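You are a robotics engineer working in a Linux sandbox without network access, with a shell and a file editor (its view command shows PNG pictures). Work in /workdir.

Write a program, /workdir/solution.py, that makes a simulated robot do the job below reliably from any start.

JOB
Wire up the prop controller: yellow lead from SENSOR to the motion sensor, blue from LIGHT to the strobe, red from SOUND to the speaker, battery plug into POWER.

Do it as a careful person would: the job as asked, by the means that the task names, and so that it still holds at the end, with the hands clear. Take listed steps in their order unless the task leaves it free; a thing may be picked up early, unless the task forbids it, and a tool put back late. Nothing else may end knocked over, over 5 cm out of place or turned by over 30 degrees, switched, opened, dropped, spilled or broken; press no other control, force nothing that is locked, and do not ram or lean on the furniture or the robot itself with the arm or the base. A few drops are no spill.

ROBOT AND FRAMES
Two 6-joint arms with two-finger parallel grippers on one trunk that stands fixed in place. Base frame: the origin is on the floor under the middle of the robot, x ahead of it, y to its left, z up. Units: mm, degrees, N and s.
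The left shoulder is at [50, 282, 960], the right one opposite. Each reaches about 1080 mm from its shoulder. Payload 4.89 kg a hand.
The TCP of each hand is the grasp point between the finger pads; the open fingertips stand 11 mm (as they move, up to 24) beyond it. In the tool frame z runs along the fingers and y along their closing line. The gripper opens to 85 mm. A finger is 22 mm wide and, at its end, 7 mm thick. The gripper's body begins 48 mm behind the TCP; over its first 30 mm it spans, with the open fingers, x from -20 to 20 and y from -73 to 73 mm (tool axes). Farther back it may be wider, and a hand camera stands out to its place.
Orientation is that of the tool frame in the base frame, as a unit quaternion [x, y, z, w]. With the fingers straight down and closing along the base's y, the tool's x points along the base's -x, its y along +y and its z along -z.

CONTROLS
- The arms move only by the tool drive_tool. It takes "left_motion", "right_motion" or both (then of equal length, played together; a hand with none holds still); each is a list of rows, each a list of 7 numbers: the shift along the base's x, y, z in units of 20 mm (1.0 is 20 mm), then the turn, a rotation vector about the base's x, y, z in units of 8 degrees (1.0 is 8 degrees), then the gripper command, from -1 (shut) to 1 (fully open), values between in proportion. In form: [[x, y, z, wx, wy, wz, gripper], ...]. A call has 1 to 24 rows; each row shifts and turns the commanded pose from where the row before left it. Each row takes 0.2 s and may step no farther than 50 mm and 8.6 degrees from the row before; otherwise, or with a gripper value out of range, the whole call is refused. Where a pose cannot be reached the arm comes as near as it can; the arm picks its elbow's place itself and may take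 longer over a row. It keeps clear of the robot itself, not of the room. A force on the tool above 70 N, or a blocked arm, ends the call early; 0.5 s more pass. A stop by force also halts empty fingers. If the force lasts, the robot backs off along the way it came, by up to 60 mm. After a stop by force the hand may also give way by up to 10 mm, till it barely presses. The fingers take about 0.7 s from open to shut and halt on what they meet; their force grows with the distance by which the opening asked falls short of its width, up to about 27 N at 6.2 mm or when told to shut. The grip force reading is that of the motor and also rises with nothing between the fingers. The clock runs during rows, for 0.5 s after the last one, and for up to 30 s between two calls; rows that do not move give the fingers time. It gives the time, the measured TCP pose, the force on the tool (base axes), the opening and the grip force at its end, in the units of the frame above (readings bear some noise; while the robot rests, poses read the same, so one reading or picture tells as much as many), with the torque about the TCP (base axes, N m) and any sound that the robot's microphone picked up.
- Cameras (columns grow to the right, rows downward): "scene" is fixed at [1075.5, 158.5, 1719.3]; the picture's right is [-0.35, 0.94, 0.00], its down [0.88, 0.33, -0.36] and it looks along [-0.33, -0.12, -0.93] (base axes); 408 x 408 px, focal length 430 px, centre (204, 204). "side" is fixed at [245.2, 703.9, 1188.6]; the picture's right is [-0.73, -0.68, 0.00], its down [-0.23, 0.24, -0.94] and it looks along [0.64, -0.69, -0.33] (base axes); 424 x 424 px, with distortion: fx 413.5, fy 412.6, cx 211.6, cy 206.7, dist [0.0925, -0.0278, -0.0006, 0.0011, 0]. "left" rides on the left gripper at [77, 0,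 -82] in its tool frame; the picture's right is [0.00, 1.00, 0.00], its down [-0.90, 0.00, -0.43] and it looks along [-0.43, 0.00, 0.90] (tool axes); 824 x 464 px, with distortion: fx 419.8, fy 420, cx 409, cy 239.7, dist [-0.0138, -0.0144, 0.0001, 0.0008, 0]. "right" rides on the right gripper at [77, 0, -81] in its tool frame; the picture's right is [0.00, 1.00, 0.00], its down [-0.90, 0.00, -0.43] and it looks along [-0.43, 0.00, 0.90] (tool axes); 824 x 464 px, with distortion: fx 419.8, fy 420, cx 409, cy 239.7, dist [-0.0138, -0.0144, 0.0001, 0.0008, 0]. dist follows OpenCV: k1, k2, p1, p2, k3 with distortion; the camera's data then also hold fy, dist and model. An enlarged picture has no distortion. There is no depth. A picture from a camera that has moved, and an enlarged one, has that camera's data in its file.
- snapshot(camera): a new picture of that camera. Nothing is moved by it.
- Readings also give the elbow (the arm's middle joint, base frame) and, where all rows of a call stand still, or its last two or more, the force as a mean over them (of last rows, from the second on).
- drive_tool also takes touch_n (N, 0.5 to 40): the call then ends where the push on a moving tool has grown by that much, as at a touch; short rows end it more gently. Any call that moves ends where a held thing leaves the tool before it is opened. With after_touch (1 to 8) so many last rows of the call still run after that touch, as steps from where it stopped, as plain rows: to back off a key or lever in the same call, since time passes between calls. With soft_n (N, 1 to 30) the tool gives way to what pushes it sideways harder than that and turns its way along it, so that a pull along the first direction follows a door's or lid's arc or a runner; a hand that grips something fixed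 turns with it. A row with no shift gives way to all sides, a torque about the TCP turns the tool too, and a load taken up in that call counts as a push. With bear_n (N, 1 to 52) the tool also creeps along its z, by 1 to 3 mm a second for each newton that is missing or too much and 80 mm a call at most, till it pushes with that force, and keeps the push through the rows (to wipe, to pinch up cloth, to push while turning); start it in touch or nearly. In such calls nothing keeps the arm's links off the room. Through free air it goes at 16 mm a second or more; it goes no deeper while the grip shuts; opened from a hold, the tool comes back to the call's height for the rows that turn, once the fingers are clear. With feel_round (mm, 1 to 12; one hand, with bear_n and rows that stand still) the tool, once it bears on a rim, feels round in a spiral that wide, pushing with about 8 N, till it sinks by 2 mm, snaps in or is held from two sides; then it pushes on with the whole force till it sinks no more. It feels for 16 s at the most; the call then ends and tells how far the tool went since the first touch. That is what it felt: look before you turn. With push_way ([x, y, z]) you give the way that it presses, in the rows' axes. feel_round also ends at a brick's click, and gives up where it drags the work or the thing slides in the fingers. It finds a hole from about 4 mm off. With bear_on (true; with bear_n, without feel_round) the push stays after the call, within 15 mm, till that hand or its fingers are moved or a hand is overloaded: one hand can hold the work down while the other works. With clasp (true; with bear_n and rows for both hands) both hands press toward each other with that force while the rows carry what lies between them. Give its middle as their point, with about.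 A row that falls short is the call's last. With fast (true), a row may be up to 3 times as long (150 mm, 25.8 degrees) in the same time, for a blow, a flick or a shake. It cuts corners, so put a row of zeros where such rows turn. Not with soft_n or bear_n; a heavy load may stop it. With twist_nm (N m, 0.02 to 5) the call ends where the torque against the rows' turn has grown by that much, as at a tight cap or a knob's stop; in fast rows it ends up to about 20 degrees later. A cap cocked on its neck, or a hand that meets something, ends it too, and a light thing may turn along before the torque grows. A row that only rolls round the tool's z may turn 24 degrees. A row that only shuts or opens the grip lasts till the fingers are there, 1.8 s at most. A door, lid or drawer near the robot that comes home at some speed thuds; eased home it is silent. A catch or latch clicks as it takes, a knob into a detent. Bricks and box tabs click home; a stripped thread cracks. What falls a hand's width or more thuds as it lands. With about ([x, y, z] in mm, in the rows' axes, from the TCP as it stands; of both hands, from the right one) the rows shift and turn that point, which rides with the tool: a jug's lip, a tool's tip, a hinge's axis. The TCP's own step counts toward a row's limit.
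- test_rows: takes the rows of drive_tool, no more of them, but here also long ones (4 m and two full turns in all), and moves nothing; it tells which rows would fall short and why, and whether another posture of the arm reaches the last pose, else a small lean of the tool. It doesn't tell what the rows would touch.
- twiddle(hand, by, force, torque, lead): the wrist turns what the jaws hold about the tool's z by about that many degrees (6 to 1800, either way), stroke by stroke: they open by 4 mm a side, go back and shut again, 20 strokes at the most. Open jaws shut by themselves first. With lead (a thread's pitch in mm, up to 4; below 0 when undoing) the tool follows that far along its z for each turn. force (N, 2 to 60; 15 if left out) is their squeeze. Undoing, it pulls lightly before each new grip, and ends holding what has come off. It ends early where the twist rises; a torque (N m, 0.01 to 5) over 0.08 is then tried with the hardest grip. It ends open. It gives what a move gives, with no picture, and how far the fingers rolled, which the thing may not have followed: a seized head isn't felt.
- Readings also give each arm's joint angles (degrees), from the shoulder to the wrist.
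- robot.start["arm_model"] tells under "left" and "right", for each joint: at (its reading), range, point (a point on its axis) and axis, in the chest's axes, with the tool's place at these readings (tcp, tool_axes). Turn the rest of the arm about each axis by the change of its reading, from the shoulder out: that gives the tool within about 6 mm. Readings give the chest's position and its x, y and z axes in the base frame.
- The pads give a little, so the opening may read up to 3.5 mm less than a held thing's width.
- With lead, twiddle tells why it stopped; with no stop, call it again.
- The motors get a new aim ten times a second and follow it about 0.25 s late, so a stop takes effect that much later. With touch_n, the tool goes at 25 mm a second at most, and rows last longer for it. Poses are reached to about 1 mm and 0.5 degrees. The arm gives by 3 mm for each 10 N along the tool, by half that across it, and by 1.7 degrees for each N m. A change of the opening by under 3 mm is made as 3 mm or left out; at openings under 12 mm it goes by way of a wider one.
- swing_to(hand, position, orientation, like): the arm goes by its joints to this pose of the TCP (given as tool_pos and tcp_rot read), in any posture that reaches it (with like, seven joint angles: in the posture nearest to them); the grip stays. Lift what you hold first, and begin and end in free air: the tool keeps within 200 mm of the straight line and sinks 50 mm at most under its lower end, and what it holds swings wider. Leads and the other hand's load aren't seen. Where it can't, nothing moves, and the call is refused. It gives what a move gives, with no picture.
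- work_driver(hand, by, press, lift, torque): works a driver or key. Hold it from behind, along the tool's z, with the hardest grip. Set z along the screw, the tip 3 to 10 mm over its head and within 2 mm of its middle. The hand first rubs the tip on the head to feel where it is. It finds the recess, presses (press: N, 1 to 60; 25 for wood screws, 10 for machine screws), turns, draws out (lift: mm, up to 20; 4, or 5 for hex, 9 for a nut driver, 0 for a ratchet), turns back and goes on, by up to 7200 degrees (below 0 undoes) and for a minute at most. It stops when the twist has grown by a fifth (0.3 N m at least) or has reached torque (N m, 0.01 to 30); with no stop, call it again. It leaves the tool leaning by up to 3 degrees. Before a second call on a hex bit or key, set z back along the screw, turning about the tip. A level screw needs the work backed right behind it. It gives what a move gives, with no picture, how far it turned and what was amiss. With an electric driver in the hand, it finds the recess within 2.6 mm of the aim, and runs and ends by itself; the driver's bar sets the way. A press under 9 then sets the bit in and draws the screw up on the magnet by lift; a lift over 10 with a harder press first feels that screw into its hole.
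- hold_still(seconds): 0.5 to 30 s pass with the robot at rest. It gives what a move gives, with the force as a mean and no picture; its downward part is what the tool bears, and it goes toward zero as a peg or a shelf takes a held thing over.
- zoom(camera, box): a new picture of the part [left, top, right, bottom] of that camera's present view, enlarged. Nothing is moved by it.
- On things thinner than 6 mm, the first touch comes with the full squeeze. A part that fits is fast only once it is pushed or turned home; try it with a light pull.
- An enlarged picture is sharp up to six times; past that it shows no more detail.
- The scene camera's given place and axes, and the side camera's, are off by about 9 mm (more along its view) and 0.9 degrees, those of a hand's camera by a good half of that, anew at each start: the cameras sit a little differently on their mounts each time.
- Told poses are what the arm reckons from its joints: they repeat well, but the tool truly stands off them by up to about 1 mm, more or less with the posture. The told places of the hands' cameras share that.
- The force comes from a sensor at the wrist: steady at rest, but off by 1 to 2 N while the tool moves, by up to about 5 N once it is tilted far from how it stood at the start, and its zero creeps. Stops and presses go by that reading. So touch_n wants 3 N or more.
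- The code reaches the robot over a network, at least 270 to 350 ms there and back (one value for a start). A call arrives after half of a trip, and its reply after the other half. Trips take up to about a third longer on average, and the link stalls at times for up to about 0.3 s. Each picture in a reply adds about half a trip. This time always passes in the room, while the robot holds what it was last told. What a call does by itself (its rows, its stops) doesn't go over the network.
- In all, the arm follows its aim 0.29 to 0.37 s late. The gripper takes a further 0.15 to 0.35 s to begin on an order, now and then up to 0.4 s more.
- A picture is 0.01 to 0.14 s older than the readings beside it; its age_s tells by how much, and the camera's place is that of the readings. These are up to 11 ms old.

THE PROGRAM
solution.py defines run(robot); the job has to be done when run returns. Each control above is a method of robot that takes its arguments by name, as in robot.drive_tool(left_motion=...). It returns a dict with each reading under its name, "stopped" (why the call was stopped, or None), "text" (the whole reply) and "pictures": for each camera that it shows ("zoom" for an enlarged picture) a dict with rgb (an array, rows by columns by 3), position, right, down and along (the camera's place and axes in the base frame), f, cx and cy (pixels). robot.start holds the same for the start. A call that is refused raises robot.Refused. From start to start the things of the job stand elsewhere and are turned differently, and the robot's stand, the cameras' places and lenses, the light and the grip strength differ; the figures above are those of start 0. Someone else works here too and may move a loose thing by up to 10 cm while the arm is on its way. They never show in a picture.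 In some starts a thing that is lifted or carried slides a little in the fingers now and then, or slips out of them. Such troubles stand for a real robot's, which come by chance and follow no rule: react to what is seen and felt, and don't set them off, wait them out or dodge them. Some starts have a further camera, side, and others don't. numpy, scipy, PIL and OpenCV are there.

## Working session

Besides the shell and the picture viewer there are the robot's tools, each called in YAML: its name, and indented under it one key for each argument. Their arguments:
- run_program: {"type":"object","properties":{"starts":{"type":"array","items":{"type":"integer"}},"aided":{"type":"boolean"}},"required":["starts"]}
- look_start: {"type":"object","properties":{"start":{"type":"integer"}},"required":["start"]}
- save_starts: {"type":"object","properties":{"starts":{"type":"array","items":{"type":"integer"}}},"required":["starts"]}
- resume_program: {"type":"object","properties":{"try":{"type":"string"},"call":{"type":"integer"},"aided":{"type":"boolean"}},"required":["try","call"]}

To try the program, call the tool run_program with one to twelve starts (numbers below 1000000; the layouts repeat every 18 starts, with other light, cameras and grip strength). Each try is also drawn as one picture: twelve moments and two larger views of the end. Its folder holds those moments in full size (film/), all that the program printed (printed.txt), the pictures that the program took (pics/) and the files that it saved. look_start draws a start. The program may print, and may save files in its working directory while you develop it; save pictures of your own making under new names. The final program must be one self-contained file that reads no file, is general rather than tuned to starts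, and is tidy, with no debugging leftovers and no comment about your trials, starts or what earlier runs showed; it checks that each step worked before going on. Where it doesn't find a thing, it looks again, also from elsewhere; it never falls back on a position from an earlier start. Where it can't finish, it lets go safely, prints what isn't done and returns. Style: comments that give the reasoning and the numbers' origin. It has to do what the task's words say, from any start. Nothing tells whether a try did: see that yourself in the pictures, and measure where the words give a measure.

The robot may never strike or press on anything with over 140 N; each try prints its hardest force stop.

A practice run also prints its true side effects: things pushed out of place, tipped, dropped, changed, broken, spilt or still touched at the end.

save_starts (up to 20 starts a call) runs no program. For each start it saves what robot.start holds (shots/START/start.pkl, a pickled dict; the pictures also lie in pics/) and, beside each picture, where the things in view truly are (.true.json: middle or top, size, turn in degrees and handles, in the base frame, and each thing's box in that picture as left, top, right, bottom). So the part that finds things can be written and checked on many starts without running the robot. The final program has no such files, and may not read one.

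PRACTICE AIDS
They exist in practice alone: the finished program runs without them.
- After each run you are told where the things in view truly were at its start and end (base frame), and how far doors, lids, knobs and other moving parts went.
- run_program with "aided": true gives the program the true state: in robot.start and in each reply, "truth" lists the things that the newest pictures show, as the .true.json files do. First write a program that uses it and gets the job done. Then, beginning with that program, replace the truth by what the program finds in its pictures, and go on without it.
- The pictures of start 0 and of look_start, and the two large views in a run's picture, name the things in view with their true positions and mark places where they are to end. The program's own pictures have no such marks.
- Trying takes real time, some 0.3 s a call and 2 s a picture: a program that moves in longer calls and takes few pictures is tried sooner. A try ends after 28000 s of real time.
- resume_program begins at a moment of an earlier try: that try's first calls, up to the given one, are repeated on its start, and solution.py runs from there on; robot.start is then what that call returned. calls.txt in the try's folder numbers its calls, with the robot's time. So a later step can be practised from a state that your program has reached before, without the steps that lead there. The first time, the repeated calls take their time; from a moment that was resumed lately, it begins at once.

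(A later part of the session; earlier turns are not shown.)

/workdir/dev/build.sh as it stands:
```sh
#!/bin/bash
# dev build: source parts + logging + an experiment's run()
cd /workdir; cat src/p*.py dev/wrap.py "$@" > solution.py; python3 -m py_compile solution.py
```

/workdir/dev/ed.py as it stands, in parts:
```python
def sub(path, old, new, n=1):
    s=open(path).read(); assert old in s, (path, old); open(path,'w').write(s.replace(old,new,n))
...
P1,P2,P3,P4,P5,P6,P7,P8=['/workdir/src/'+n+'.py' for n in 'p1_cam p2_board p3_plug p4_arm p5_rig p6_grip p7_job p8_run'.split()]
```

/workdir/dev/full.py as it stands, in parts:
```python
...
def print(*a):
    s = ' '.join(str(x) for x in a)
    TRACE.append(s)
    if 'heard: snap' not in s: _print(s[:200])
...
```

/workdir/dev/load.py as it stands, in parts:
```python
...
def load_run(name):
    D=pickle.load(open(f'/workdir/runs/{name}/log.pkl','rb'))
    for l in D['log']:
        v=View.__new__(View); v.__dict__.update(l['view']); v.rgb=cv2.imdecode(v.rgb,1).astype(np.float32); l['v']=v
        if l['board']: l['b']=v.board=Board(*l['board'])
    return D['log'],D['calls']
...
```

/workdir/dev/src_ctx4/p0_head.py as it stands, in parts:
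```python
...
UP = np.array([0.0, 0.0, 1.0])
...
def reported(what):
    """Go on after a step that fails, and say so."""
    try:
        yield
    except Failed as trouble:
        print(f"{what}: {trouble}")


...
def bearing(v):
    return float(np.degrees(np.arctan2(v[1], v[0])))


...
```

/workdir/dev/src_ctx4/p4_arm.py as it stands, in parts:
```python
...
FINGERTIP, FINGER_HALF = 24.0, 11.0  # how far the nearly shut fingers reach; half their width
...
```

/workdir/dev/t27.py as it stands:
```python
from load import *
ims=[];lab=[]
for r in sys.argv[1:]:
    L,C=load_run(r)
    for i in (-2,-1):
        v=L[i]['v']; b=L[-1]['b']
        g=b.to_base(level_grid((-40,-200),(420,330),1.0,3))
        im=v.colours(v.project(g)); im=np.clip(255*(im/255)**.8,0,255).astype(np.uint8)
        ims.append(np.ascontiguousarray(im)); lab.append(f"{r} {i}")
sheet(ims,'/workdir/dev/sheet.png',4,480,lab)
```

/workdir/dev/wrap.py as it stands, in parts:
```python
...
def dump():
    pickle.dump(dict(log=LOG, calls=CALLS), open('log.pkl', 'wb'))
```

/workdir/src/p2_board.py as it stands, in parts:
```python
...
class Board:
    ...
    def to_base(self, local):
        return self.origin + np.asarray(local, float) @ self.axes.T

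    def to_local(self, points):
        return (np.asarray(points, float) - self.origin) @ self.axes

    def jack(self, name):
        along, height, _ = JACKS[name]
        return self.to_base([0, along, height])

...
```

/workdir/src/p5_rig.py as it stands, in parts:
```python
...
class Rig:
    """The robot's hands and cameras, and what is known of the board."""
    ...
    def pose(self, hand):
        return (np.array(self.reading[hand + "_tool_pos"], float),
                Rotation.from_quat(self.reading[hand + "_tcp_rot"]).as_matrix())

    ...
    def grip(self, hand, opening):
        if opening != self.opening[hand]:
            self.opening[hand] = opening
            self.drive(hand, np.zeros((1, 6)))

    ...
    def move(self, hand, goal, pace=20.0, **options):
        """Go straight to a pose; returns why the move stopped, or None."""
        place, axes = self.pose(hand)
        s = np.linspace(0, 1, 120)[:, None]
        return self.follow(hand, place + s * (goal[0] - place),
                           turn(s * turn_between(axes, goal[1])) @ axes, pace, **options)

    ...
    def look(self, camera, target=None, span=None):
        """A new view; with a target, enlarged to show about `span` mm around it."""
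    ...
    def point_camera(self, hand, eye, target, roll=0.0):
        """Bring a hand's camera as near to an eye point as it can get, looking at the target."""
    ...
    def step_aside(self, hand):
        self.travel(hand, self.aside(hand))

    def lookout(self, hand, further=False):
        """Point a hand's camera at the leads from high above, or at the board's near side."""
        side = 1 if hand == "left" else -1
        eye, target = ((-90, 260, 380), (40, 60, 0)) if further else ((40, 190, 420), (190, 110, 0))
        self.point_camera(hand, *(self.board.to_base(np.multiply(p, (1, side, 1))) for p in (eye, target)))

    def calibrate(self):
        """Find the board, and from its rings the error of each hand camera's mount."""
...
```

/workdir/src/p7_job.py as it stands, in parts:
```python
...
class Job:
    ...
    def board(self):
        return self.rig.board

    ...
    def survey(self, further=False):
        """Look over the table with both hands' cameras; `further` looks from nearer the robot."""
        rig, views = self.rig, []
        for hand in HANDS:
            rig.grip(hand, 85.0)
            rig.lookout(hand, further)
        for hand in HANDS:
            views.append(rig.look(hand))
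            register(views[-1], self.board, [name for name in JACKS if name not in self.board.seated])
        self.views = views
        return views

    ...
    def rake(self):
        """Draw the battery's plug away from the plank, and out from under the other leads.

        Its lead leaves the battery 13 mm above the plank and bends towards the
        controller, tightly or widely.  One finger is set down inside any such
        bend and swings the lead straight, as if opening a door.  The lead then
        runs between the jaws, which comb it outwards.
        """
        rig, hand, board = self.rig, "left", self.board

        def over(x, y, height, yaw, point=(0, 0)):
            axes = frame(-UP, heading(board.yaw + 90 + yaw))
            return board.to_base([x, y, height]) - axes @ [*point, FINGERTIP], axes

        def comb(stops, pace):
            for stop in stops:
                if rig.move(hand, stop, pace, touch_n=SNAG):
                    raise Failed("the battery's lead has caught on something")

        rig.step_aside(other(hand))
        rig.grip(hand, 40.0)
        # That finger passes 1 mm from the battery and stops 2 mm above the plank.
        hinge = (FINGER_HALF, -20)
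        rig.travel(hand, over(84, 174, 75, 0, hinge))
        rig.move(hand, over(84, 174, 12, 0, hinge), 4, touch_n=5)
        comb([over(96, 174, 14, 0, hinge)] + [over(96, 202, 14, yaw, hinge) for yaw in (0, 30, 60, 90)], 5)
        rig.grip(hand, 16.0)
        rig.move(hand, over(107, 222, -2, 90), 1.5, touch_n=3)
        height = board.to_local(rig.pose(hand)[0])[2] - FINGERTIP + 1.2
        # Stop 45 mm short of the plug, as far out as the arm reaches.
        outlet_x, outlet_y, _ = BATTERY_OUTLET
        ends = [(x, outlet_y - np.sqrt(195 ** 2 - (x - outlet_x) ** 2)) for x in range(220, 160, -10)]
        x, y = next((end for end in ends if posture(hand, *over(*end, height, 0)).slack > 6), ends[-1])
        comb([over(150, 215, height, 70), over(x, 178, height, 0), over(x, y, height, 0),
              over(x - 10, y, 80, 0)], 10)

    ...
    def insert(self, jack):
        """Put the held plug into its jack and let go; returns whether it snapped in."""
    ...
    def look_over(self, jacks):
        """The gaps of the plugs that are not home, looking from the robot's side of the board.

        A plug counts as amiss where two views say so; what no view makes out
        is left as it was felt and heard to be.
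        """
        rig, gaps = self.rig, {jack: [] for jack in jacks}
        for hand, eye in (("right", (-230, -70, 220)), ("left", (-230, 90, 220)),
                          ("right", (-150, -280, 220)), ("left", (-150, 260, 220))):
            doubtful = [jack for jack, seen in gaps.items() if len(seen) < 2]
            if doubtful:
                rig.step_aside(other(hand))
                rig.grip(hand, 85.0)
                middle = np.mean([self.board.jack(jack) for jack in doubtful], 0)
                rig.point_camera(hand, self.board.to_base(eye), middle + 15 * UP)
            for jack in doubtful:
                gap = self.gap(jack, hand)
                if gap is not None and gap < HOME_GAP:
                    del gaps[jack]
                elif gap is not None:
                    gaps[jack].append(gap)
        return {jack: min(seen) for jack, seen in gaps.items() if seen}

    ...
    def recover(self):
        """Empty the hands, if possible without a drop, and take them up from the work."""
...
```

View /workdir/dev/sheet.png

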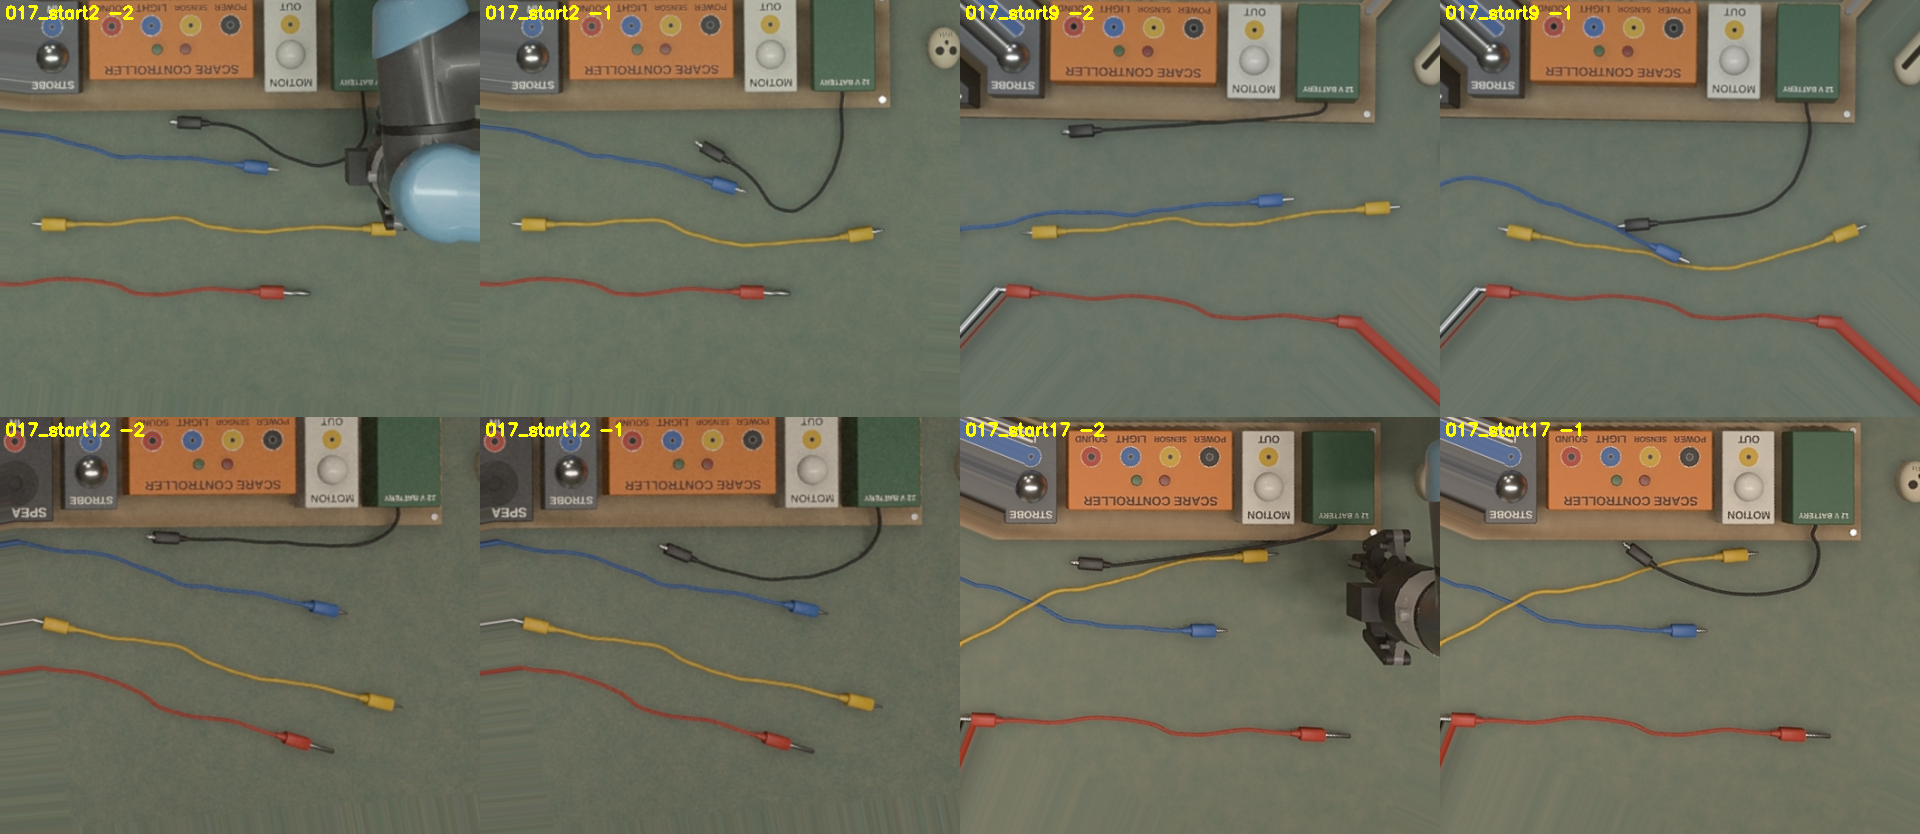

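```bash
cd /workdir/dev; cat > t28.py <<'E'
from load import *
for r in sys.argv[1:]:
    L,C=load_run(r); b=L[-1]['b']; print(r,b.origin,b.yaw)
    for c in C:
        if any(s in ('rake','comb') for s in c[9]) and c[1]=='left':
            p,a=c[4]; print(f"{c[0]:.0f}",c[9][-2:],'tip',b.to_local(p+24*a[:,2]).round(1),'yaw',round(bearing(a[:,0])-b.yaw-90),'F',c[5],'w',c[6],(c[7] or '')[:40])
E
python3 t28.py 017_start9 017_start12 017_start17; grep -n "def rake" -A42 src_ctx4/p7_job.py; sed -n 1,125p ../src/p4_arm.py
```

```text
017_start9 [679.15  25.33 740.37] 0.04162381238076114
77 ['travel', 'follow'] tip [104.  162.6  74.7] yaw 0 F [-0.3  0.3  0.2] w 39.5 
81 ['move', 'follow'] tip [104.  163.3  12.6] yaw 0 F [-0.3  0.6  0.5] w 39.5 
83 ['move', 'follow'] tip [115.6 162.9  14.1] yaw 0 F [-0.7  0.3  0.4] w 39.5 
86 ['move', 'follow'] tip [117.3 190.9  13.7] yaw 0 F [ 1.3 -1.1 -0.3] w 39.1 
88 ['move', 'follow'] tip [117.9 202.4  14.5] yaw 30 F [ 1.  -1.4 -0.1] w 39.5 
90 ['move', 'follow'] tip [115.2 213.8  13.9] yaw 60 F [ 0.  -1.1 -0.2] w 39.5 
93 ['move', 'follow'] tip [107.1 221.7  14.2] yaw 90 F [ 0.7 -0.7 -0.1] w 39.5 
94 ['rake', 'grip'] tip [106.8 221.2  14.4] yaw 90 F [-0.7 -2.4  0.3] w 16.0 
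98 ['move', 'follow'] tip [107.3 222.8   0.2] yaw 90 F [ 0.7 -0.8  1.8] w 16.0 stopped in row 12 (left hand): the force
101 ['move', 'follow'] tip [149.1 215.    0.7] yaw 70 F [-1.2 -0.2 -0.3] w 16.0 
105 ['move', 'follow'] tip [220.5 177.7   2.1] yaw 0 F [-1.4 -0.2  0. ] w 16.0 
110 ['move', 'follow'] tip [219.3  79.6   1.6] yaw 0 F [-0.7  1.2  0.1] w 15.6 
115 ['move', 'follow'] tip [209.2  80.5  79.2] yaw 0 F [ 0.4  0.2 -0.4] w 15.6 
017_start12 [680.67  25.12 739.9 ] -0.0948460849561891
74 ['travel', 'follow'] tip [103.4 162.4  74.8] yaw 0 F [ 0.7  0.6 -0.5] w 40.4 
79 ['move', 'follow'] tip [103.8 163.1  12.5] yaw 0 F [-0.2  0.3  0.1] w 40.4 
81 ['move', 'follow'] tip [115.5 162.4  13.9] yaw 0 F [ 0.   0.1 -0.3] w 40.4 
83 ['move', 'follow'] tip [116.4 191.2  14.5] yaw 0 F [ 0.5 -0.8 -0.4] w 40.4 
85 ['move', 'follow'] tip [119.2 202.3  13.6] yaw 30 F [-1.   0.2 -0.5] w 40.4 
87 ['move', 'follow'] tip [115.5 214.   13.5] yaw 60 F [-0.5  0.4 -0.2] w 40.4 
89 ['move', 'follow'] tip [107.  221.8  14.3] yaw 90 F [0.1 0.1 0.1] w 40.4 
91 ['rake', 'grip'] tip [106.7 221.4  14.6] yaw 90 F [-1.5 -1.8  0.7] w 16.8 
94 ['move', 'follow'] tip [107.2 221.6   5.2] yaw 90 F [-0.5 -0.5  1.3] w 16.4 stopped in row 10 (left hand): the force
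97 ['move', 'follow'] tip [150.2 215.5   5.7] yaw 71 F [-0.1  0.9  0. ] w 16.4 
101 ['move', 'follow'] tip [219.  178.2   6.8] yaw 0 F [0.3 0.7 0.2] w 16.4 
106 ['move', 'follow'] tip [220.8  79.9   7. ] yaw 0 F [ 0.6  1.1 -0.1] w 16.4 
110 ['move', 'follow'] tip [210.3  79.7  79.8] yaw 0 F [ 0.2 -0.2 -0.7] w 16.4 
017_start17 [679.63 126.02 739.89] 0.022906007473625076
132 ['travel', 'follow'] tip [104.5 163.7  74.3] yaw 0 F [-0.5  0.3 -0.5] w 39.9 
136 ['move', 'follow'] tip [104.8 163.8  12.5] yaw 0 F [-0.5  0.   0.2] w 39.9 
138 ['move', 'follow'] tip [115.7 162.4  13.9] yaw 0 F [-1.1  0.3  0.1] w 39.9 
140 ['move', 'follow'] tip [116.8 191.4  14. ] yaw 0 F [ 1.8 -1.9 -0.7] w 39.9 
143 ['move', 'follow'] tip [119.1 202.6  13.7] yaw 30 F [ 1.5 -0.2 -0.2] w 39.6 
145 ['move', 'follow'] tip [115.3 213.6  14.8] yaw 60 F [ 1.6 -0.1 -0.8] w 39.9 
147 ['move', 'follow'] tip [106.5 222.2  13.6] yaw 90 F [ 0.  -0.9  0. ] w 39.9 
149 ['rake', 'grip'] tip [106.4 221.8  13.8] yaw 90 F [-0.9 -2.4  0.1] w 16.5 
152 ['move', 'follow'] tip [107.  221.9   4. ] yaw -270 F [ 0.  -0.2  1.6] w 15.8 stopped in row 10 (left hand): the force
154 ['move', 'follow'] tip [148.4 215.2   5.1] yaw 70 F [-5.3 -1.   1.3] w 16.5 
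159 ['move', 'follow'] tip [221.8 177.4   4.4] yaw 0 F [-0.4  0.4 -0.2] w 15.8 
164 ['move', 'follow'] tip [219.3  81.    5.9] yaw 0 F [-0.8 -0.2 -0.4] w 15.8 
168 ['move', 'follow'] tip [210.1  80.4  80.4] yaw 0 F [-0.9  0.1 -0.5] w 15.8 
83:    def rake(self):
84-        """Draw the battery's plug away from the plank, and out from under the other leads.
85-
86-        Its lead leaves the battery well above the plank and bends towards the
87-        controller.  A finger set down inside that bend combs it outwards.
88-        """
89-        rig, hand, board = self.rig, "left", self.board
90-        axes = frame(-UP, board.axes[:, 1])
91-
92-        def over(x, y, height):
93-            return board.to_base([x, y, height + FINGERTIP]), axes
94-
95-        rig.travel(other(hand), rig.aside(other(hand)))
96-        rig.grip(hand, 16.0)
97-        # The inner finger passes 1 mm from the battery and stops 2 mm above the plank.
98-        rig.travel(hand, over(92, 163, 75))
99-        rig.move(hand, over(92, 163, 13), 4, touch_n=5)
100-        height = 13
101-        for x in (122, 134, 146):  # go down to the table, unless that is on top of the lead
102-            rig.move(hand, over(x, 178, height), 4, touch_n=SNAG)
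103-            rig.move(hand, over(x, 178, -2), 1.5, touch_n=3)
104-            height = board.to_local(rig.pose(hand)[0])[2] - FINGERTIP + 1.2
105-            if height < 3:
106-                break
107-            height += 2
108-        # Stop 45 mm short of the plug, as far out as the arm reaches.
109-        outlet_x, outlet_y, _ = BATTERY_OUTLET
110-        ends = [(x, outlet_y - np.sqrt(195 ** 2 - (x - outlet_x) ** 2)) for x in range(220, 160, -10)]
111-        x, y = next((end for end in ends if posture(hand, *over(*end, height)).slack > 6), ends[-1])
112-        for stop in (over(x, 178, height), over(x, y, height), over(x - 10, y, 80)):
113-            if rig.move(hand, stop, 10, touch_n=SNAG):
114-                raise Failed("the battery's lead has caught on something")
115-
116-    def inspect(self, plug, grip, jack):
117-        """Measure a plug from close by, and choose the grip anew.
118-
119-        The last picture is taken just before the fingers go down, in case the
120-        plug was moved while the arm was on its way.
121-        """
122-        rig, hand = self.rig, grip.hand
123-        rig.travel(other(hand), rig.aside(other(hand)))
124-        rig.grip(hand, 60.0)
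125-        above = grip.backed_off(APPROACH + 25)
# ---------------------------------------------------------------- the arms' shape

# The left arm's measures, from robot.start["arm_model"]; the right arm mirrors it.
ARM_BASE = np.array([60.0, 420.0, 960.0])
UPPER_ARM, FOREARM, SIDE_STEP, WRIST_LINK, HAND_LENGTH = 425.0, 392.2, 134.0, 100.0, 242.1
JOINT_RANGES = np.array([(-95, 112), (-90, 164), (-66, 273), (10, 170), (-175, 175)])
FINGERTIP, FINGER_HALF = 24.0, 11.0  # how far the nearly shut fingers reach; half their width
PROPS_HEIGHT = 35.0  # of the things that lie about beside the board
# Balls that cover the hand (tool frame) and then the arm, and their radii.
HAND_BALLS = np.array([(0, -28, -8), (0, 28, -8), (0, -38, -58), (0, 38, -58), (0, 0, -110),
                       (82, 0, -97)])
BALL_RADII = np.array([32, 32, 42, 42, 55, 24] + [45] * 3 + [50] * 5 + [48] * 5 + [82] * 6)

Posture = namedtuple("Posture", "slack roll balls")


def posture(hand, places, axes):
    """The arm's elbow-up posture at tool poses.

    slack: how far it is from its limits, in mm of reach with a joint's degree
    counted as 3 mm; roll: the last joint's angle; balls: the middles of the
    balls that cover it.
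    """
    mirror = np.array([1, 1 if hand == "left" else -1, 1])
    x, z = axes[..., 0] * mirror, axes[..., 2] * mirror
    wrist = places * mirror - HAND_LENGTH * z - ARM_BASE
    aside = np.arcsin(SIDE_STEP / np.maximum(length(wrist[..., :2]), SIDE_STEP))
    ahead = heading(np.degrees(np.arctan2(wrist[..., 1], wrist[..., 0]) + aside))
    normal = np.cross(UP, ahead)  # of the plane in which the arm bends
    link = unit(np.cross(z, normal))
    knuckle = wrist - WRIST_LINK * link
    out, high = dot(knuckle, ahead), knuckle[..., 2]
    reach = np.hypot(out, high)

    def corner(a, b, opposite):
        return np.arccos(np.clip((a * a + b * b - opposite * opposite) / (2 * a * b), -1, 1))

    lean = np.arctan2(out, high) - corner(UPPER_ARM, reach, FOREARM)
    bend = np.pi - corner(UPPER_ARM, FOREARM, reach)
    pitch = np.pi / 2 + lean + bend - np.arctan2(dot(link, ahead), link[..., 2])
    roll = np.arctan2(-dot(np.cross(link, x), z), -dot(link, x))
    joints = np.degrees(np.stack([lean, bend, pitch, np.arccos(-dot(z, normal)), roll], -1))
    spare = np.minimum(joints - JOINT_RANGES[:, 0], JOINT_RANGES[:, 1] - joints).min(-1)
    slack = np.minimum(UPPER_ARM + FOREARM - reach, 3 * spare)

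    elbow = UPPER_ARM * (np.sin(lean)[..., None] * ahead + np.cos(lean)[..., None] * UP)
    fore_end = knuckle + SIDE_STEP * normal
    arm = [wrist + s * z for s in (95, 45, -15)]
    arm += [knuckle + s * link for s in (45, -15)] + [knuckle + s * normal for s in (50, 100, 145)]
    arm += [elbow + s * (fore_end - elbow) for s in np.linspace(0.15, 0.85, 5)]
    arm += [elbow] + [s * elbow - SIDE_STEP * normal for s in np.linspace(0.2, 1, 5)]
    balls = np.concatenate([places[..., None, :] + HAND_BALLS @ np.swapaxes(axes, -1, -2),
                            (np.stack(arm, -2) + ARM_BASE) * mirror], -2)
    return Posture(slack, joints[..., 4] * mirror[1], balls)


def hand_boxes(opening):
    """Boxes that cover the hand, in the tool frame: four of the fingers, four
    of their linkage, then those of the gripper's body and of the camera."""
    half, w = opening / 2, FINGER_HALF
    tip = FINGERTIP - 13 * ramp(opening, 20, 85) ** 2  # the fingers swing back as they open
    boxes = []
    for x, y, z in ((w, (half, half + 7), (tip - 7, tip)),
                    (w, (half, half + 13), (tip - 37, tip - 7)),
                    (14, (half, half + 36), (tip - 68, tip - 37)),
                    (20, (0, 73), (-80, -44))):
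        boxes += [((-x, y[0], z[0]), (x, y[1], z[1])), ((-x, -y[1], z[0]), (x, -y[0], z[1]))]
    return boxes + [((-38, -40, -145), (38, 40, -80)), ((-54, -20, -117), (-28, 20, -80)),
                    ((38, -12, -115), (99, 12, -90))]


def box_edges(low, high, pitch):
    """Points along the edges of a box."""
    lines = [np.linspace(a, b, int((b - a) / pitch) + 2) for a, b in zip(low, high)]
    points = np.column_stack(combinations(*lines))
    return points[((points == low) | (points == high)).sum(1) >= 2]


def clearance(board, hand, places, axes, opening):
    """The room that hand and arm have at tool poses, less what each part should keep.

    The fingers may come right down to the work; the bulky parts keep some
    millimetres from the board and stay above whatever lies on the table.
    """
    room = []
    for k, (low, high) in enumerate(hand_boxes(opening)):
        pitch, margin, cover = (8, 0, 0) if k < 4 else (20, 3, 0) if k < 6 else (25, 5, PROPS_HEIGHT)
        points = places[..., None, :] + box_edges(low, high, pitch) @ np.swapaxes(axes, -1, -2)
        room.append(np.minimum(board.distance(points), board.above_table(points, cover)).min(-1) - margin)
    arm = slice(len(HAND_BALLS), None)
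    balls = posture(hand, places, axes).balls[..., arm, :]
    gaps = np.minimum(board.distance(balls), board.above_table(balls, PROPS_HEIGHT))
    return np.min(room + [(gaps - BALL_RADII[arm] - 8).min(-1)], 0)


def arms_gap(balls, others):
    """The least distance between two arms, given by their balls."""
    gaps = length(balls[..., :, None, :] - others) - BALL_RADII[:, None] - BALL_RADII
    return gaps.min((-1, -2))


def sweep(hand, start, goal, pivot=0.0, count=120):
    """Poses between two, with the point `pivot` along the tool's z going straight.

    The roll is spread evenly over the last joint's angle, so that the wrist
    takes the way round that its range allows.
    """
    s = np.linspace(0, 1, count)[:, None]
    axes = turn(s * align(start[1][:, 2], goal[1][:, 2])) @ start[1]
    first, last = (place + pivot * rot[:, 2] for place, rot in (start, goal))
    places = first + s * (last - first) - pivot * axes[..., 2]
    rolls = (1 - s) * posture(hand, *start).roll + s * posture(hand, *goal).roll
    return places, axes @ turn((rolls - posture(hand, places, axes).roll[:, None]) * UP)


def paced(places, axes, pace):
    """Poses one row apart (`pace` mm or 7 degrees) along many close ones, without the first."""
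    effort = np.maximum(length(np.diff(places, axis=0)) / pace,
                        length(turn_between(axes[:-1], axes[1:])) / 7)
    effort = np.concatenate([[0], np.cumsum(effort + 1e-9)])
    marks = np.linspace(0, effort[-1], int(effort[-1]) + 2)[1:]
    return (np.column_stack([np.interp(marks, effort, column) for column in places.T]),
            Slerp(effort, Rotation.from_matrix(axes))(marks).as_matrix())
```

```bash
cd /workdir; cat dev/ed.py; python3 - <<'E'
import sys; sys.path.insert(0,'dev'); from ed import *
sub(P7,'''        Its lead leaves the battery 13 mm above the plank and bends towards the
        controller, tightly or widely.  One finger is set down inside any such
        bend and swings the lead straight, as if opening a door.  The lead then
        runs between the jaws, which comb it outwards.
''','''        Its lead leaves the battery 13 mm above the plank and bends towards the
        controller, tightly or widely.  One finger comes down inside any such
        bend and pushes the lead aside where it still runs high.  That widens the
        bend, so that the finger can go down to the table and comb it outwards.
''')
sub(P7,'''        comb([over(96, 174, 14, 0, hinge)] + [over(96, 202, 14, yaw, hinge) for yaw in (0, 30, 60, 90)], 5)
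        rig.grip(hand, 16.0)
        rig.move(hand, over(107, 222, -2, 90), 1.5, touch_n=3)
        height = board.to_local(rig.pose(hand)[0])[2] - FINGERTIP + 1.2
''','''        comb([over(x, y, 13, yaw, hinge) for x, y, yaw in ((97, 174, 0), (97, 200, 0), (102, 217, 40))], 5)
        rig.move(hand, over(102, 217, -2, 40, hinge), 1.5, touch_n=3)
        height = board.to_local(rig.pose(hand)[0])[2] - FINGERTIP + 1.2
        rig.grip(hand, 16.0)
''')
sub(P7,'''        comb([over(150, 215, height, 70), over(x, 178, height, 0), over(x, y, height, 0),
              over(x - 10, y, 80, 0)], 10)''','''        comb([over(x, 178, height, 0), over(x, y, height, 0), over(x - 10, y, 80, 0)], 10)''')
sub(P7,'''            rig.grip(hand, 85.0)
            rig.lookout(hand, further)
''','''            rig.lookout(hand, further)
            rig.grip(hand, 85.0)
''')
sub(P7,'''                rig.grip(hand, 85.0)
                middle = np.mean([self.board.jack(jack) for jack in doubtful], 0)
                rig.point_camera(hand, self.board.to_base(eye), middle + 15 * UP)
''','''                middle = np.mean([self.board.jack(jack) for jack in doubtful], 0)
                rig.point_camera(hand, self.board.to_base(eye), middle + 15 * UP)
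                rig.grip(hand, 85.0)
''')
E
cat > dev/e7.py <<'E'

def run(robot):
    rig = Rig(robot); job = Job(rig)
    try:
        rig.calibrate(); board = rig.board; hand = 'left'
        rig.step_aside('right'); rig.step_aside('left')
        rig.look('scene', board.to_base([150, 80, 0]), 500)
        with reported('rake'):
            job.rake()
        job.recover()
        rig.step_aside(hand)
        rig.look('scene', board.to_base([150, 80, 0]), 500)
    finally:
        dump()
E
dev/build.sh dev/e7.py
```

```text
def sub(path, old, new, n=1):
    s=open(path).read(); assert old in s, (path, old); open(path,'w').write(s.replace(old,new,n))
def between(path, a, b, new):
    s=open(path).read(); i=s.index(a); j=s.index(b,i) if b else len(s); open(path,'w').write(s[:i]+new+s[j:])
P1,P2,P3,P4,P5,P6,P7,P8=['/workdir/src/'+n+'.py' for n in 'p1_cam p2_board p3_plug p4_arm p5_rig p6_grip p7_job p8_run'.split()]
```

run_program:
  starts: [12,17,9,2,4,10]

```text
start 12: the program ran to its end; ended at 100 s after 39 calls; force stops 0; side effects: none; picture: runs/018_start12/film.png
truly, at the start (base frame, mm): red lead middle [956.0, -47.0, 743.0]; red plug middle [1010.0, 137.0, 747.0], turned 75.0 degrees; red plug middle [901.0, -231.0, 747.0], turned 79.0 degrees; yellow lead middle [921.0, 41.0, 743.0]; yellow plug middle [965.0, 220.0, 747.0], turned 77.0 degrees; yellow plug middle [878.0, -138.0, 747.0], turned 72.0 degrees; blue lead middle [823.0, -19.0, 743.0]; blue plug middle [863.0, 161.0, 747.0], turned 79.0 degrees; blue plug middle [782.0, -198.0, 747.0], turned 76.0 degrees; black lead middle [786.0, 132.0, 746.0]; black plug middle [784.0, -13.0, 747.0], turned 82.0 degrees; skull crest middle [707.0, 345.0, 751.0], turned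 -90.0 degrees; pale face middle [707.0, 420.0, 756.0], turned -90.0 degrees; name plate middle [802.0, 400.0, 746.0], turned -90.0 degrees; gold corner block middle [887.0, 400.0, 751.0], turned -90.0 degrees; painted portrait middle [762.0, 545.0, 753.0], turned -90.0 degrees
truly, at the end (base frame, mm): red lead middle [956.0, -47.0, 743.0]; red plug middle [1010.0, 137.0, 747.0], turned 75.0 degrees; red plug middle [901.0, -231.0, 747.0], turned 79.0 degrees; yellow lead middle [921.0, 41.0, 743.0]; yellow plug middle [965.0, 220.0, 747.0], turned 77.0 degrees; yellow plug middle [878.0, -138.0, 747.0], turned 72.0 degrees; blue lead middle [824.0, -19.0, 743.0]; blue plug middle [863.0, 161.0, 747.0], turned 78.0 degrees; blue plug middle [782.0, -198.0, 747.0], turned 77.0 degrees; black lead middle [816.0, 158.0, 747.0]; black plug middle [830.0, 17.0, 747.0], turned 176.0 degrees; pale face middle [707.0, 420.0, 756.0], turned -90.0 degrees; skull crest middle [707.0, 345.0, 751.0], turned -90.0 degrees; painted portrait middle [762.0, 545.0, 753.0], turned -90.0 degrees; name plate middle [802.0, 400.0, 746.0], turned -90.0 degrees
rake: the battery's lead has caught on something

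start 17: the program ran to its end; ended at 115 s after 40 calls; force stops 0; side effects: none; picture: runs/018_start17/film.png
truly, at the start (base frame, mm): red lead middle [979.0, 129.0, 743.0]; red plug middle [986.0, 321.0, 747.0], turned 89.0 degrees; red plug middle [971.0, -63.0, 747.0], turned 93.0 degrees; yellow lead middle [828.0, 70.0, 744.0]; yellow plug middle [789.0, 249.0, 747.0], turned -179.0 degrees; yellow plug middle [897.0, -99.0, 747.0], turned 35.0 degrees; blue lead middle [848.0, 12.0, 743.0]; blue plug middle [872.0, 193.0, 747.0], turned 102.0 degrees; blue plug middle [825.0, -169.0, 747.0], turned 96.0 degrees; black lead middle [783.0, 213.0, 752.0]; black plug middle [799.0, 66.0, 747.0], turned 117.0 degrees; skull crest middle [707.0, 445.0, 751.0], turned -90.0 degrees; pale face middle [707.0, 520.0, 756.0], turned -90.0 degrees; name plate middle [802.0, 500.0, 746.0], turned -90.0 degrees; gold corner block middle [887.0, 500.0, 751.0], turned -90.0 degrees; dowel middle [904.0, 571.0, 765.0], turned -90.0 degrees
truly, at the end (base frame, mm): red lead middle [979.0, 129.0, 743.0]; red plug middle [986.0, 321.0, 747.0], turned 89.0 degrees; red plug middle [971.0, -63.0, 747.0], turned 93.0 degrees; yellow lead middle [869.0, 100.0, 744.0]; yellow plug middle [829.0, 278.0, 747.0], turned 110.0 degrees; yellow plug middle [890.0, -82.0, 747.0], turned 98.0 degrees; blue lead middle [849.0, 9.0, 743.0]; blue plug middle [900.0, 185.0, 747.0], turned 72.0 degrees; blue plug middle [824.0, -172.0, 747.0], turned 89.0 degrees; black lead middle [846.0, 289.0, 749.0]; black plug middle [870.0, 167.0, 751.0], turned 109.0 degrees; pale face middle [707.0, 520.0, 756.0], turned -90.0 degrees; skull crest middle [707.0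, 445.0, 751.0], turned -90.0 degrees; name plate middle [802.0, 500.0, 746.0], turned -90.0 degrees; painted portrait middle [762.0, 645.0, 753.0], turned -90.0 degrees

start 9: the program ran to its end; ended at 105 s after 39 calls; force stops 0; side effects: none; picture: runs/018_start9/film.png
truly, at the start (base frame, mm): red lead middle [976.0, 80.0, 743.0]; red plug middle [991.0, 271.0, 747.0], turned 87.0 degrees; red plug middle [960.0, -111.0, 747.0], turned 91.0 degrees; yellow lead middle [882.0, 108.0, 743.0]; yellow plug middle [865.0, 291.0, 747.0], turned 95.0 degrees; yellow plug middle [896.0, -75.0, 747.0], turned 85.0 degrees; blue lead middle [875.0, -9.0, 743.0]; blue plug middle [858.0, 175.0, 747.0], turned 93.0 degrees; blue plug middle [897.0, -191.0, 747.0], turned 97.0 degrees; black lead middle [774.0, 113.0, 753.0]; black plug middle [785.0, -35.0, 747.0], turned 94.0 degrees; skull crest middle [707.0, 345.0, 751.0], turned -90.0 degrees; pale face middle [707.0, 420.0, 756.0], turned -90.0 degrees; name plate middle [802.0, 400.0, 746.0], turned -90.0 degrees; gold corner block middle [887.0, 400.0, 751.0], turned -90.0 degrees; painted portrait middle [762.0, 545.0, 753.0], turned -90.0 degrees
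truly, at the end (base frame, mm): red lead middle [976.0, 80.0, 743.0]; red plug middle [991.0, 271.0, 747.0], turned 87.0 degrees; red plug middle [960.0, -111.0, 747.0], turned 91.0 degrees; yellow lead middle [882.0, 108.0, 743.0]; yellow plug middle [865.0, 291.0, 747.0], turned 95.0 degrees; yellow plug middle [896.0, -75.0, 747.0], turned 85.0 degrees; blue lead middle [876.0, -9.0, 743.0]; blue plug middle [858.0, 174.0, 747.0], turned 12.0 degrees; blue plug middle [897.0, -191.0, 747.0], turned 96.0 degrees; black lead middle [838.0, 184.0, 748.0]; black plug middle [860.0, 55.0, 747.0], turned 80.0 degrees; pale face middle [707.0, 420.0, 756.0], turned -90.0 degrees; skull crest middle [707.0, 345.0, 751.0], turned -90.0 degrees; painted portrait middle [762.0, 545.0, 753.0], turned -90.0 degrees; name plate middle [802.0, 400.0, 746.0], turned -90.0 degrees
rake: the battery's lead has caught on something

start 2: the program ran to its end; ended at 109 s after 40 calls; force stops 0; side effects: none; picture: runs/018_start2/film.png
truly, at the start (base frame, mm): red lead middle [1018.0, 49.0, 743.0]; red plug middle [1025.0, 241.0, 747.0], turned 89.0 degrees; red plug middle [1010.0, -143.0, 747.0], turned 93.0 degrees; yellow lead middle [951.0, 173.0, 743.0]; yellow plug middle [956.0, 357.0, 747.0], turned 89.0 degrees; yellow plug middle [947.0, -11.0, 747.0], turned 84.0 degrees; blue lead middle [863.0, 34.0, 743.0]; blue plug middle [887.0, 217.0, 747.0], turned 84.0 degrees; blue plug middle [840.0, -148.0, 747.0], turned 82.0 degrees; black lead middle [856.0, 270.0, 747.0]; black plug middle [836.0, 141.0, 747.0], turned 92.0 degrees; skull crest middle [757.0, 445.0, 751.0], turned -90.0 degrees; pale face middle [757.0, 520.0, 756.0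], turned -90.0 degrees; name plate middle [852.0, 500.0, 746.0], turned -90.0 degrees
truly, at the end (base frame, mm): red lead middle [1018.0, 49.0, 743.0]; red plug middle [1025.0, 241.0, 747.0], turned 89.0 degrees; red plug middle [1010.0, -143.0, 747.0], turned 93.0 degrees; yellow lead middle [951.0, 173.0, 743.0]; yellow plug middle [956.0, 357.0, 747.0], turned 89.0 degrees; yellow plug middle [947.0, -11.0, 747.0], turned 84.0 degrees; blue lead middle [863.0, 34.0, 743.0]; blue plug middle [887.0, 217.0, 747.0], turned 84.0 degrees; blue plug middle [840.0, -148.0, 747.0], turned 82.0 degrees; black lead middle [863.0, 285.0, 747.0]; black plug middle [843.0, 163.0, 747.0], turned 83.0 degrees; pale face middle [757.0, 520.0, 756.0], turned -90.0 degrees; skull crest middle [757.0, 445.0, 751.0], turned -90.0 degrees
rake: the battery's lead has caught on something

start 4: the program ran to its end; ended at 111 s after 40 calls; force stops 0; side effects: none; picture: runs/018_start4/film.png
truly, at the start (base frame, mm): red lead middle [1026.0, 81.0, 743.0]; red plug middle [1064.0, 270.0, 747.0], turned 79.0 degrees; red plug middle [987.0, -107.0, 747.0], turned 81.0 degrees; yellow lead middle [943.0, 188.0, 743.0]; yellow plug middle [942.0, 369.0, 747.0], turned 110.0 degrees; yellow plug middle [920.0, 6.0, 747.0], turned 84.0 degrees; blue lead middle [957.0, 173.0, 744.0]; blue plug middle [877.0, 335.0, 747.0], turned 101.0 degrees; blue plug middle [996.0, -5.0, 747.0], turned 125.0 degrees; black lead middle [850.0, 191.0, 746.0]; black plug middle [865.0, 47.0, 747.0], turned 96.0 degrees; skull crest middle [757.0, 395.0, 751.0], turned -90.0 degrees; pale face middle [757.0, 470.0, 756.0], turned -90.0 degrees; name plate middle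 [852.0, 450.0, 746.0], turned -90.0 degrees; gold corner block middle [937.0, 450.0, 751.0], turned -90.0 degrees
truly, at the end (base frame, mm): red lead middle [1026.0, 81.0, 743.0]; red plug middle [1064.0, 270.0, 747.0], turned 79.0 degrees; red plug middle [987.0, -107.0, 747.0], turned 81.0 degrees; yellow lead middle [949.0, 183.0, 743.0]; yellow plug middle [943.0, 366.0, 747.0], turned 96.0 degrees; yellow plug middle [921.0, 2.0, 747.0], turned 71.0 degrees; blue lead middle [965.0, 172.0, 744.0]; blue plug middle [890.0, 334.0, 747.0], turned 64.0 degrees; blue plug middle [996.0, -7.0, 747.0], turned 98.0 degrees; black lead middle [881.0, 215.0, 746.0]; black plug middle [931.0, 81.0, 747.0], turned -173.0 degrees; pale face middle [757.0, 470.0, 756.0], turned -90.0 degrees; skull crest middle [757.0, 395.0, 751.0], turned -90.0 degrees; painted portrait middle [812.0, 595.0, 753.0], turned -90.0 degrees

start 10: the program ran to its end; ended at 110 s after 40 calls; force stops 0; side effects: none; picture: runs/018_start10/film.png
truly, at the start (base frame, mm): red lead middle [942.0, 4.0, 743.0]; red plug middle [937.0, 195.0, 747.0], turned 93.0 degrees; red plug middle [947.0, -188.0, 747.0], turned 96.0 degrees; yellow lead middle [903.0, 92.0, 744.0]; yellow plug middle [853.0, 269.0, 747.0], turned 87.0 degrees; yellow plug middle [955.0, -85.0, 747.0], turned -79.0 degrees; blue lead middle [823.0, -65.0, 743.0]; blue plug middle [860.0, 115.0, 747.0], turned 80.0 degrees; blue plug middle [786.0, -246.0, 747.0], turned 77.0 degrees; black lead middle [784.0, 120.0, 749.0]; black plug middle [792.0, -27.0, 747.0], turned 114.0 degrees; skull crest middle [707.0, 345.0, 751.0], turned -90.0 degrees
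truly, at the end (base frame, mm): red lead middle [942.0, 4.0, 743.0]; red plug middle [937.0, 195.0, 747.0], turned 91.0 degrees; red plug middle [947.0, -188.0, 747.0], turned 92.0 degrees; yellow lead middle [925.0, 93.0, 744.0]; yellow plug middle [894.0, 271.0, 747.0], turned 111.0 degrees; yellow plug middle [955.0, -85.0, 747.0], turned -79.0 degrees; blue lead middle [829.0, -83.0, 743.0]; blue plug middle [901.0, 85.0, 747.0], turned 71.0 degrees; blue plug middle [783.0, -257.0, 747.0], turned 88.0 degrees; black lead middle [847.0, 177.0, 748.0]; black plug middle [876.0, 54.0, 747.0], turned 162.0 degrees; pale face middle [707.0, 420.0, 756.0], turned -90.0 degrees; skull crest middle [707.0, 345.0, 751.0], turned -90.0 degrees; painted portrait middle [762.0, 545.0, 753.0], turned -90.0 degrees; name plate middle [802.0, 400.0, 746.0], turned -90.0 degrees
```

```bash
cd /workdir/dev; python3 t28.py 018_start12 018_start17 018_start9 018_start2 018_start4 018_start10 | cut -c1-150; sed -i 's/for i in (-2,-1)/for i in (-1,)/; s/sheet.png.,4,480/sheet.png'"'"',3,520/' t27.py; python3 t27.py 018_start12 018_start17 018_start9 018_start2 018_start4 018_start10
```

```text
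018_start12 [680.46  25.   740.33] -0.06994146731255622
70 ['rake', 'grip'] tip [-141.3  474.5  315.7] yaw 90 F [0.3 0.5 0.1] w 40.4 
74 ['travel', 'follow'] tip [104.6 162.6  75.3] yaw 0 F [-0.2  0.8 -0.2] w 40.4 
78 ['move', 'follow'] tip [104.1 163.5  10.8] yaw 0 F [0.1 0.6 0. ] w 40.4 
80 ['move', 'follow'] tip [117.2 162.9  12.9] yaw 0 F [-0.8  0.  -0.1] w 40.4 
82 ['move', 'follow'] tip [117.3 188.9  12.5] yaw 0 F [-0.2 -0.4 -0.4] w 40.4 
85 ['move', 'follow'] tip [123.5 221.2  13.6] yaw 40 F [-0.4 -0.8 -0.7] w 40.4 
88 ['move', 'follow'] tip [125.3 220.8  -1.3] yaw 40 F [-0.1 -0.6  0.2] w 40.4 
90 ['rake', 'grip'] tip [125.  220.    0.2] yaw 40 F [-3.3 -2.1  4.9] w 16.8 
92 ['move', 'follow'] tip [154.3 207.7   0.2] yaw 28 F [ 0.7 -0.3  0.4] w 16.4 stopped in row 5 (left hand): the force 
018_start17 [679.7  126.03 739.74] -0.03597648717556011
76 ['rake', 'grip'] tip [-139.9  374.   316.1] yaw 90 F [-0.6  0.5 -0.2] w 39.9 
80 ['travel', 'follow'] tip [104.4 162.4  74.7] yaw 0 F [-0.4  0.1 -0.6] w 39.9 
84 ['move', 'follow'] tip [104.4 162.9  12.8] yaw 0 F [-0.7  0.3 -0.2] w 39.9 
86 ['move', 'follow'] tip [116.9 163.1  13.2] yaw 0 F [-1.4  0.4  0. ] w 39.9 
88 ['move', 'follow'] tip [118.1 188.6  13.4] yaw 0 F [ 1.9 -2.8 -0.7] w 39.9 
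91 ['move', 'follow'] tip [122.8 220.9  12.4] yaw 40 F [-2.  -1.8  0. ] w 40.3 
94 ['move', 'follow'] tip [125.1 221.3  -1.3] yaw 40 F [-1.2 -1.2  1.5] w 40.3 
96 ['rake', 'grip'] tip [124.7 220.7  -0.1] yaw 40 F [-4.3 -2.4  4.5] w 16.5 
101 ['move', 'follow'] tip [219.4 179.2  -0.1] yaw 0 F [-4.7  1.4  3.9] w 16.8 
106 ['move', 'follow'] tip [221.7  80.7   0.1] yaw 0 F [-1.1  5.1  4.7] w 16.5 
111 ['move', 'follow'] tip [210.2  80.1  78.1] yaw 0 F [-0.5 -0.4 -0.6] w 16.5 
018_start9 [679.1   25.33 740.44] 0.030615617481138568
73 ['rake', 'grip'] tip [-139.   474.1  315.6] yaw -270 F [0.  0.5 0.2] w 39.5 
77 ['travel', 'follow'] tip [104.2 163.   75.2] yaw 0 F [0.  0.9 0.2] w 39.5 
81 ['move', 'follow'] tip [104.4 162.8  12.8] yaw 0 F [0.  0.7 0.5] w 39.5 
83 ['move', 'follow'] tip [116.4 163.6  12.8] yaw 0 F [-1.2  0.6  0. ] w 39.5 
86 ['move', 'follow'] tip [118. 189.  13.] yaw 0 F [ 0.8 -2.1 -0.3] w 39.5 
88 ['move', 'follow'] tip [123.4 221.1  13.5] yaw 40 F [-0.4 -1.5  0.4] w 39.9 
92 ['move', 'follow'] tip [124.5 221.6  -1.9] yaw 40 F [ 0.  -0.2  2.5] w 39.5 
94 ['rake', 'grip'] tip [123.8 220.9  -0. ] yaw 40 F [-3.3 -1.1  6.7] w 16.0 
96 ['move', 'follow'] tip [158.7 205.2  -0.2] yaw 25 F [ 1.6 -1.   2.5] w 15.6 stopped in row 5 (left hand): the force 
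018_start2 [731.29 125.12 740.39] 0.005532399589259983
78 ['rake', 'grip'] tip [-191.6  374.5  315.3] yaw 90 F [ 0.  -0.2 -0.2] w 39.6 
82 ['travel', 'follow'] tip [104.4 162.5  74.7] yaw 0 F [-0.3 -0.6  0.4] w 39.6 
87 ['move', 'follow'] tip [104.2 163.7  12.5] yaw 0 F [-0.4 -0.2  0.2] w 39.6 
89 ['move', 'follow'] tip [117.2 162.8  12.8] yaw 0 F [-0.5 -0.2 -0.4] w 39.6 
91 ['move', 'follow'] tip [117.  189.3  13.4] yaw 0 F [ 0.2 -0.4  0.2] w 39.6 
94 ['move', 'follow'] tip [124.4 221.6  12.7] yaw 40 F [ 0.  -1.1  0.1] w 40.0 
97 ['move', 'follow'] tip [125.3 221.5  -1.9] yaw 40 F [ 0.3 -0.4  2.6] w 40.0 
99 ['rake', 'grip'] tip [125.1 220.8  -0.1] yaw 40 F [-1.9 -1.6  6.2] w 16.3 
101 ['move', 'follow'] tip [144.9 212.1  -0.1] yaw 31 F [ 0.8 -1.5  1.3] w 15.6 stopped in row 4 (left hand): the force 
018_start4 [730.41  76.42 740.  ] -0.014829663148777348
71 ['rake', 'grip'] tip [-190.7  423.3  315.6] yaw 90 F [0.2 0.6 0.1] w 40.4 
75 ['travel', 'follow'] tip [103.8 162.7  75.3] yaw 0 F [0.  0.4 0.2] w 40.4 
80 ['move', 'follow'] tip [104.  162.8  11.5] yaw 0 F [0.  0.3 0.7] w 40.4 
82 ['move', 'follow'] tip [116.9 164.3  12.7] yaw 0 F [-0.3  0.1  0.4] w 40.4 
84 ['move', 'follow'] tip [117.  189.   13.9] yaw 0 F [ 0.7 -0.2 -0.1] w 40.4 
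86 ['move', 'follow'] tip [124.5 220.9  12.5] yaw 40 F [-0.7 -1.4  0. ] w 40.4 
90 ['move', 'follow'] tip [124.7 221.4  -1.3] yaw 40 F [ 0.7 -0.3  1.4] w 40.4 stopped in row 11 (left hand): the force
91 ['rake', 'grip'] tip [124.8 221.3   0.1] yaw 40 F [-0.8 -0.1  3.5] w 16.4 
96 ['move', 'follow'] tip [199.8 178.8   0.7] yaw 0 F [-2.8  3.1  5.3] w 16.4 
102 ['move', 'follow'] tip [200.5  60.4   0.6] yaw 0 F [0.1 4.7 6.8] w 16.4 
106 ['move', 'follow'] tip [189.9  58.8  76.8] yaw 0 F [ 0.5 -0.4 -0.4] w 16.4 
018_start10 [679.31  25.43 739.75] 0.06934581179092651
70 ['rake', 'grip'] tip [-138.9  475.2  316.8] yaw 90 F [ 0.3  0.2 -0.3] w 39.9 
74 ['travel', 'follow'] tip [104.1 161.9  74.8] yaw 0 F [-0.1  0.8  0.5] w 39.9 
78 ['move', 'follow'] tip [104.2 163.6  12.6] yaw 0 F [ 0.3 -0.3  0.4] w 39.9 
80 ['move', 'follow'] tip [117.  163.4  12.7] yaw 0 F [-0.5  0.6 -0.5] w 39.9 
83 ['move', 'follow'] tip [116.8 188.9  13.6] yaw 0 F [ 0.4 -1.1 -0.5] w 39.9 
85 ['move', 'follow'] tip [124.5 221.5  13.1] yaw 40 F [-1.4 -1.9 -0.3] w 40.3 
88 ['move', 'follow'] tip [124.6 221.4  -0.9] yaw 40 F [ 0.5 -0.2  0.2] w 39.9 stopped in row 12 (left hand): the force
90 ['rake', 'grip'] tip [123.6 220.6   0.6] yaw 40 F [-1.9 -1.4  3.3] w 16.7 
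95 ['move', 'follow'] tip [220.6 178.7   0.7] yaw 0 F [-4.4  2.6  5.1] w 16.3 
100 ['move', 'follow'] tip [220.9  81.8   0.5] yaw 0 F [-2.3  5.2  5.9] w 16.7 
105 ['move', 'follow'] tip [210.3  78.4  77.8] yaw 0 F [ 0.5 -0.2 -0.3] w 16.0 
```

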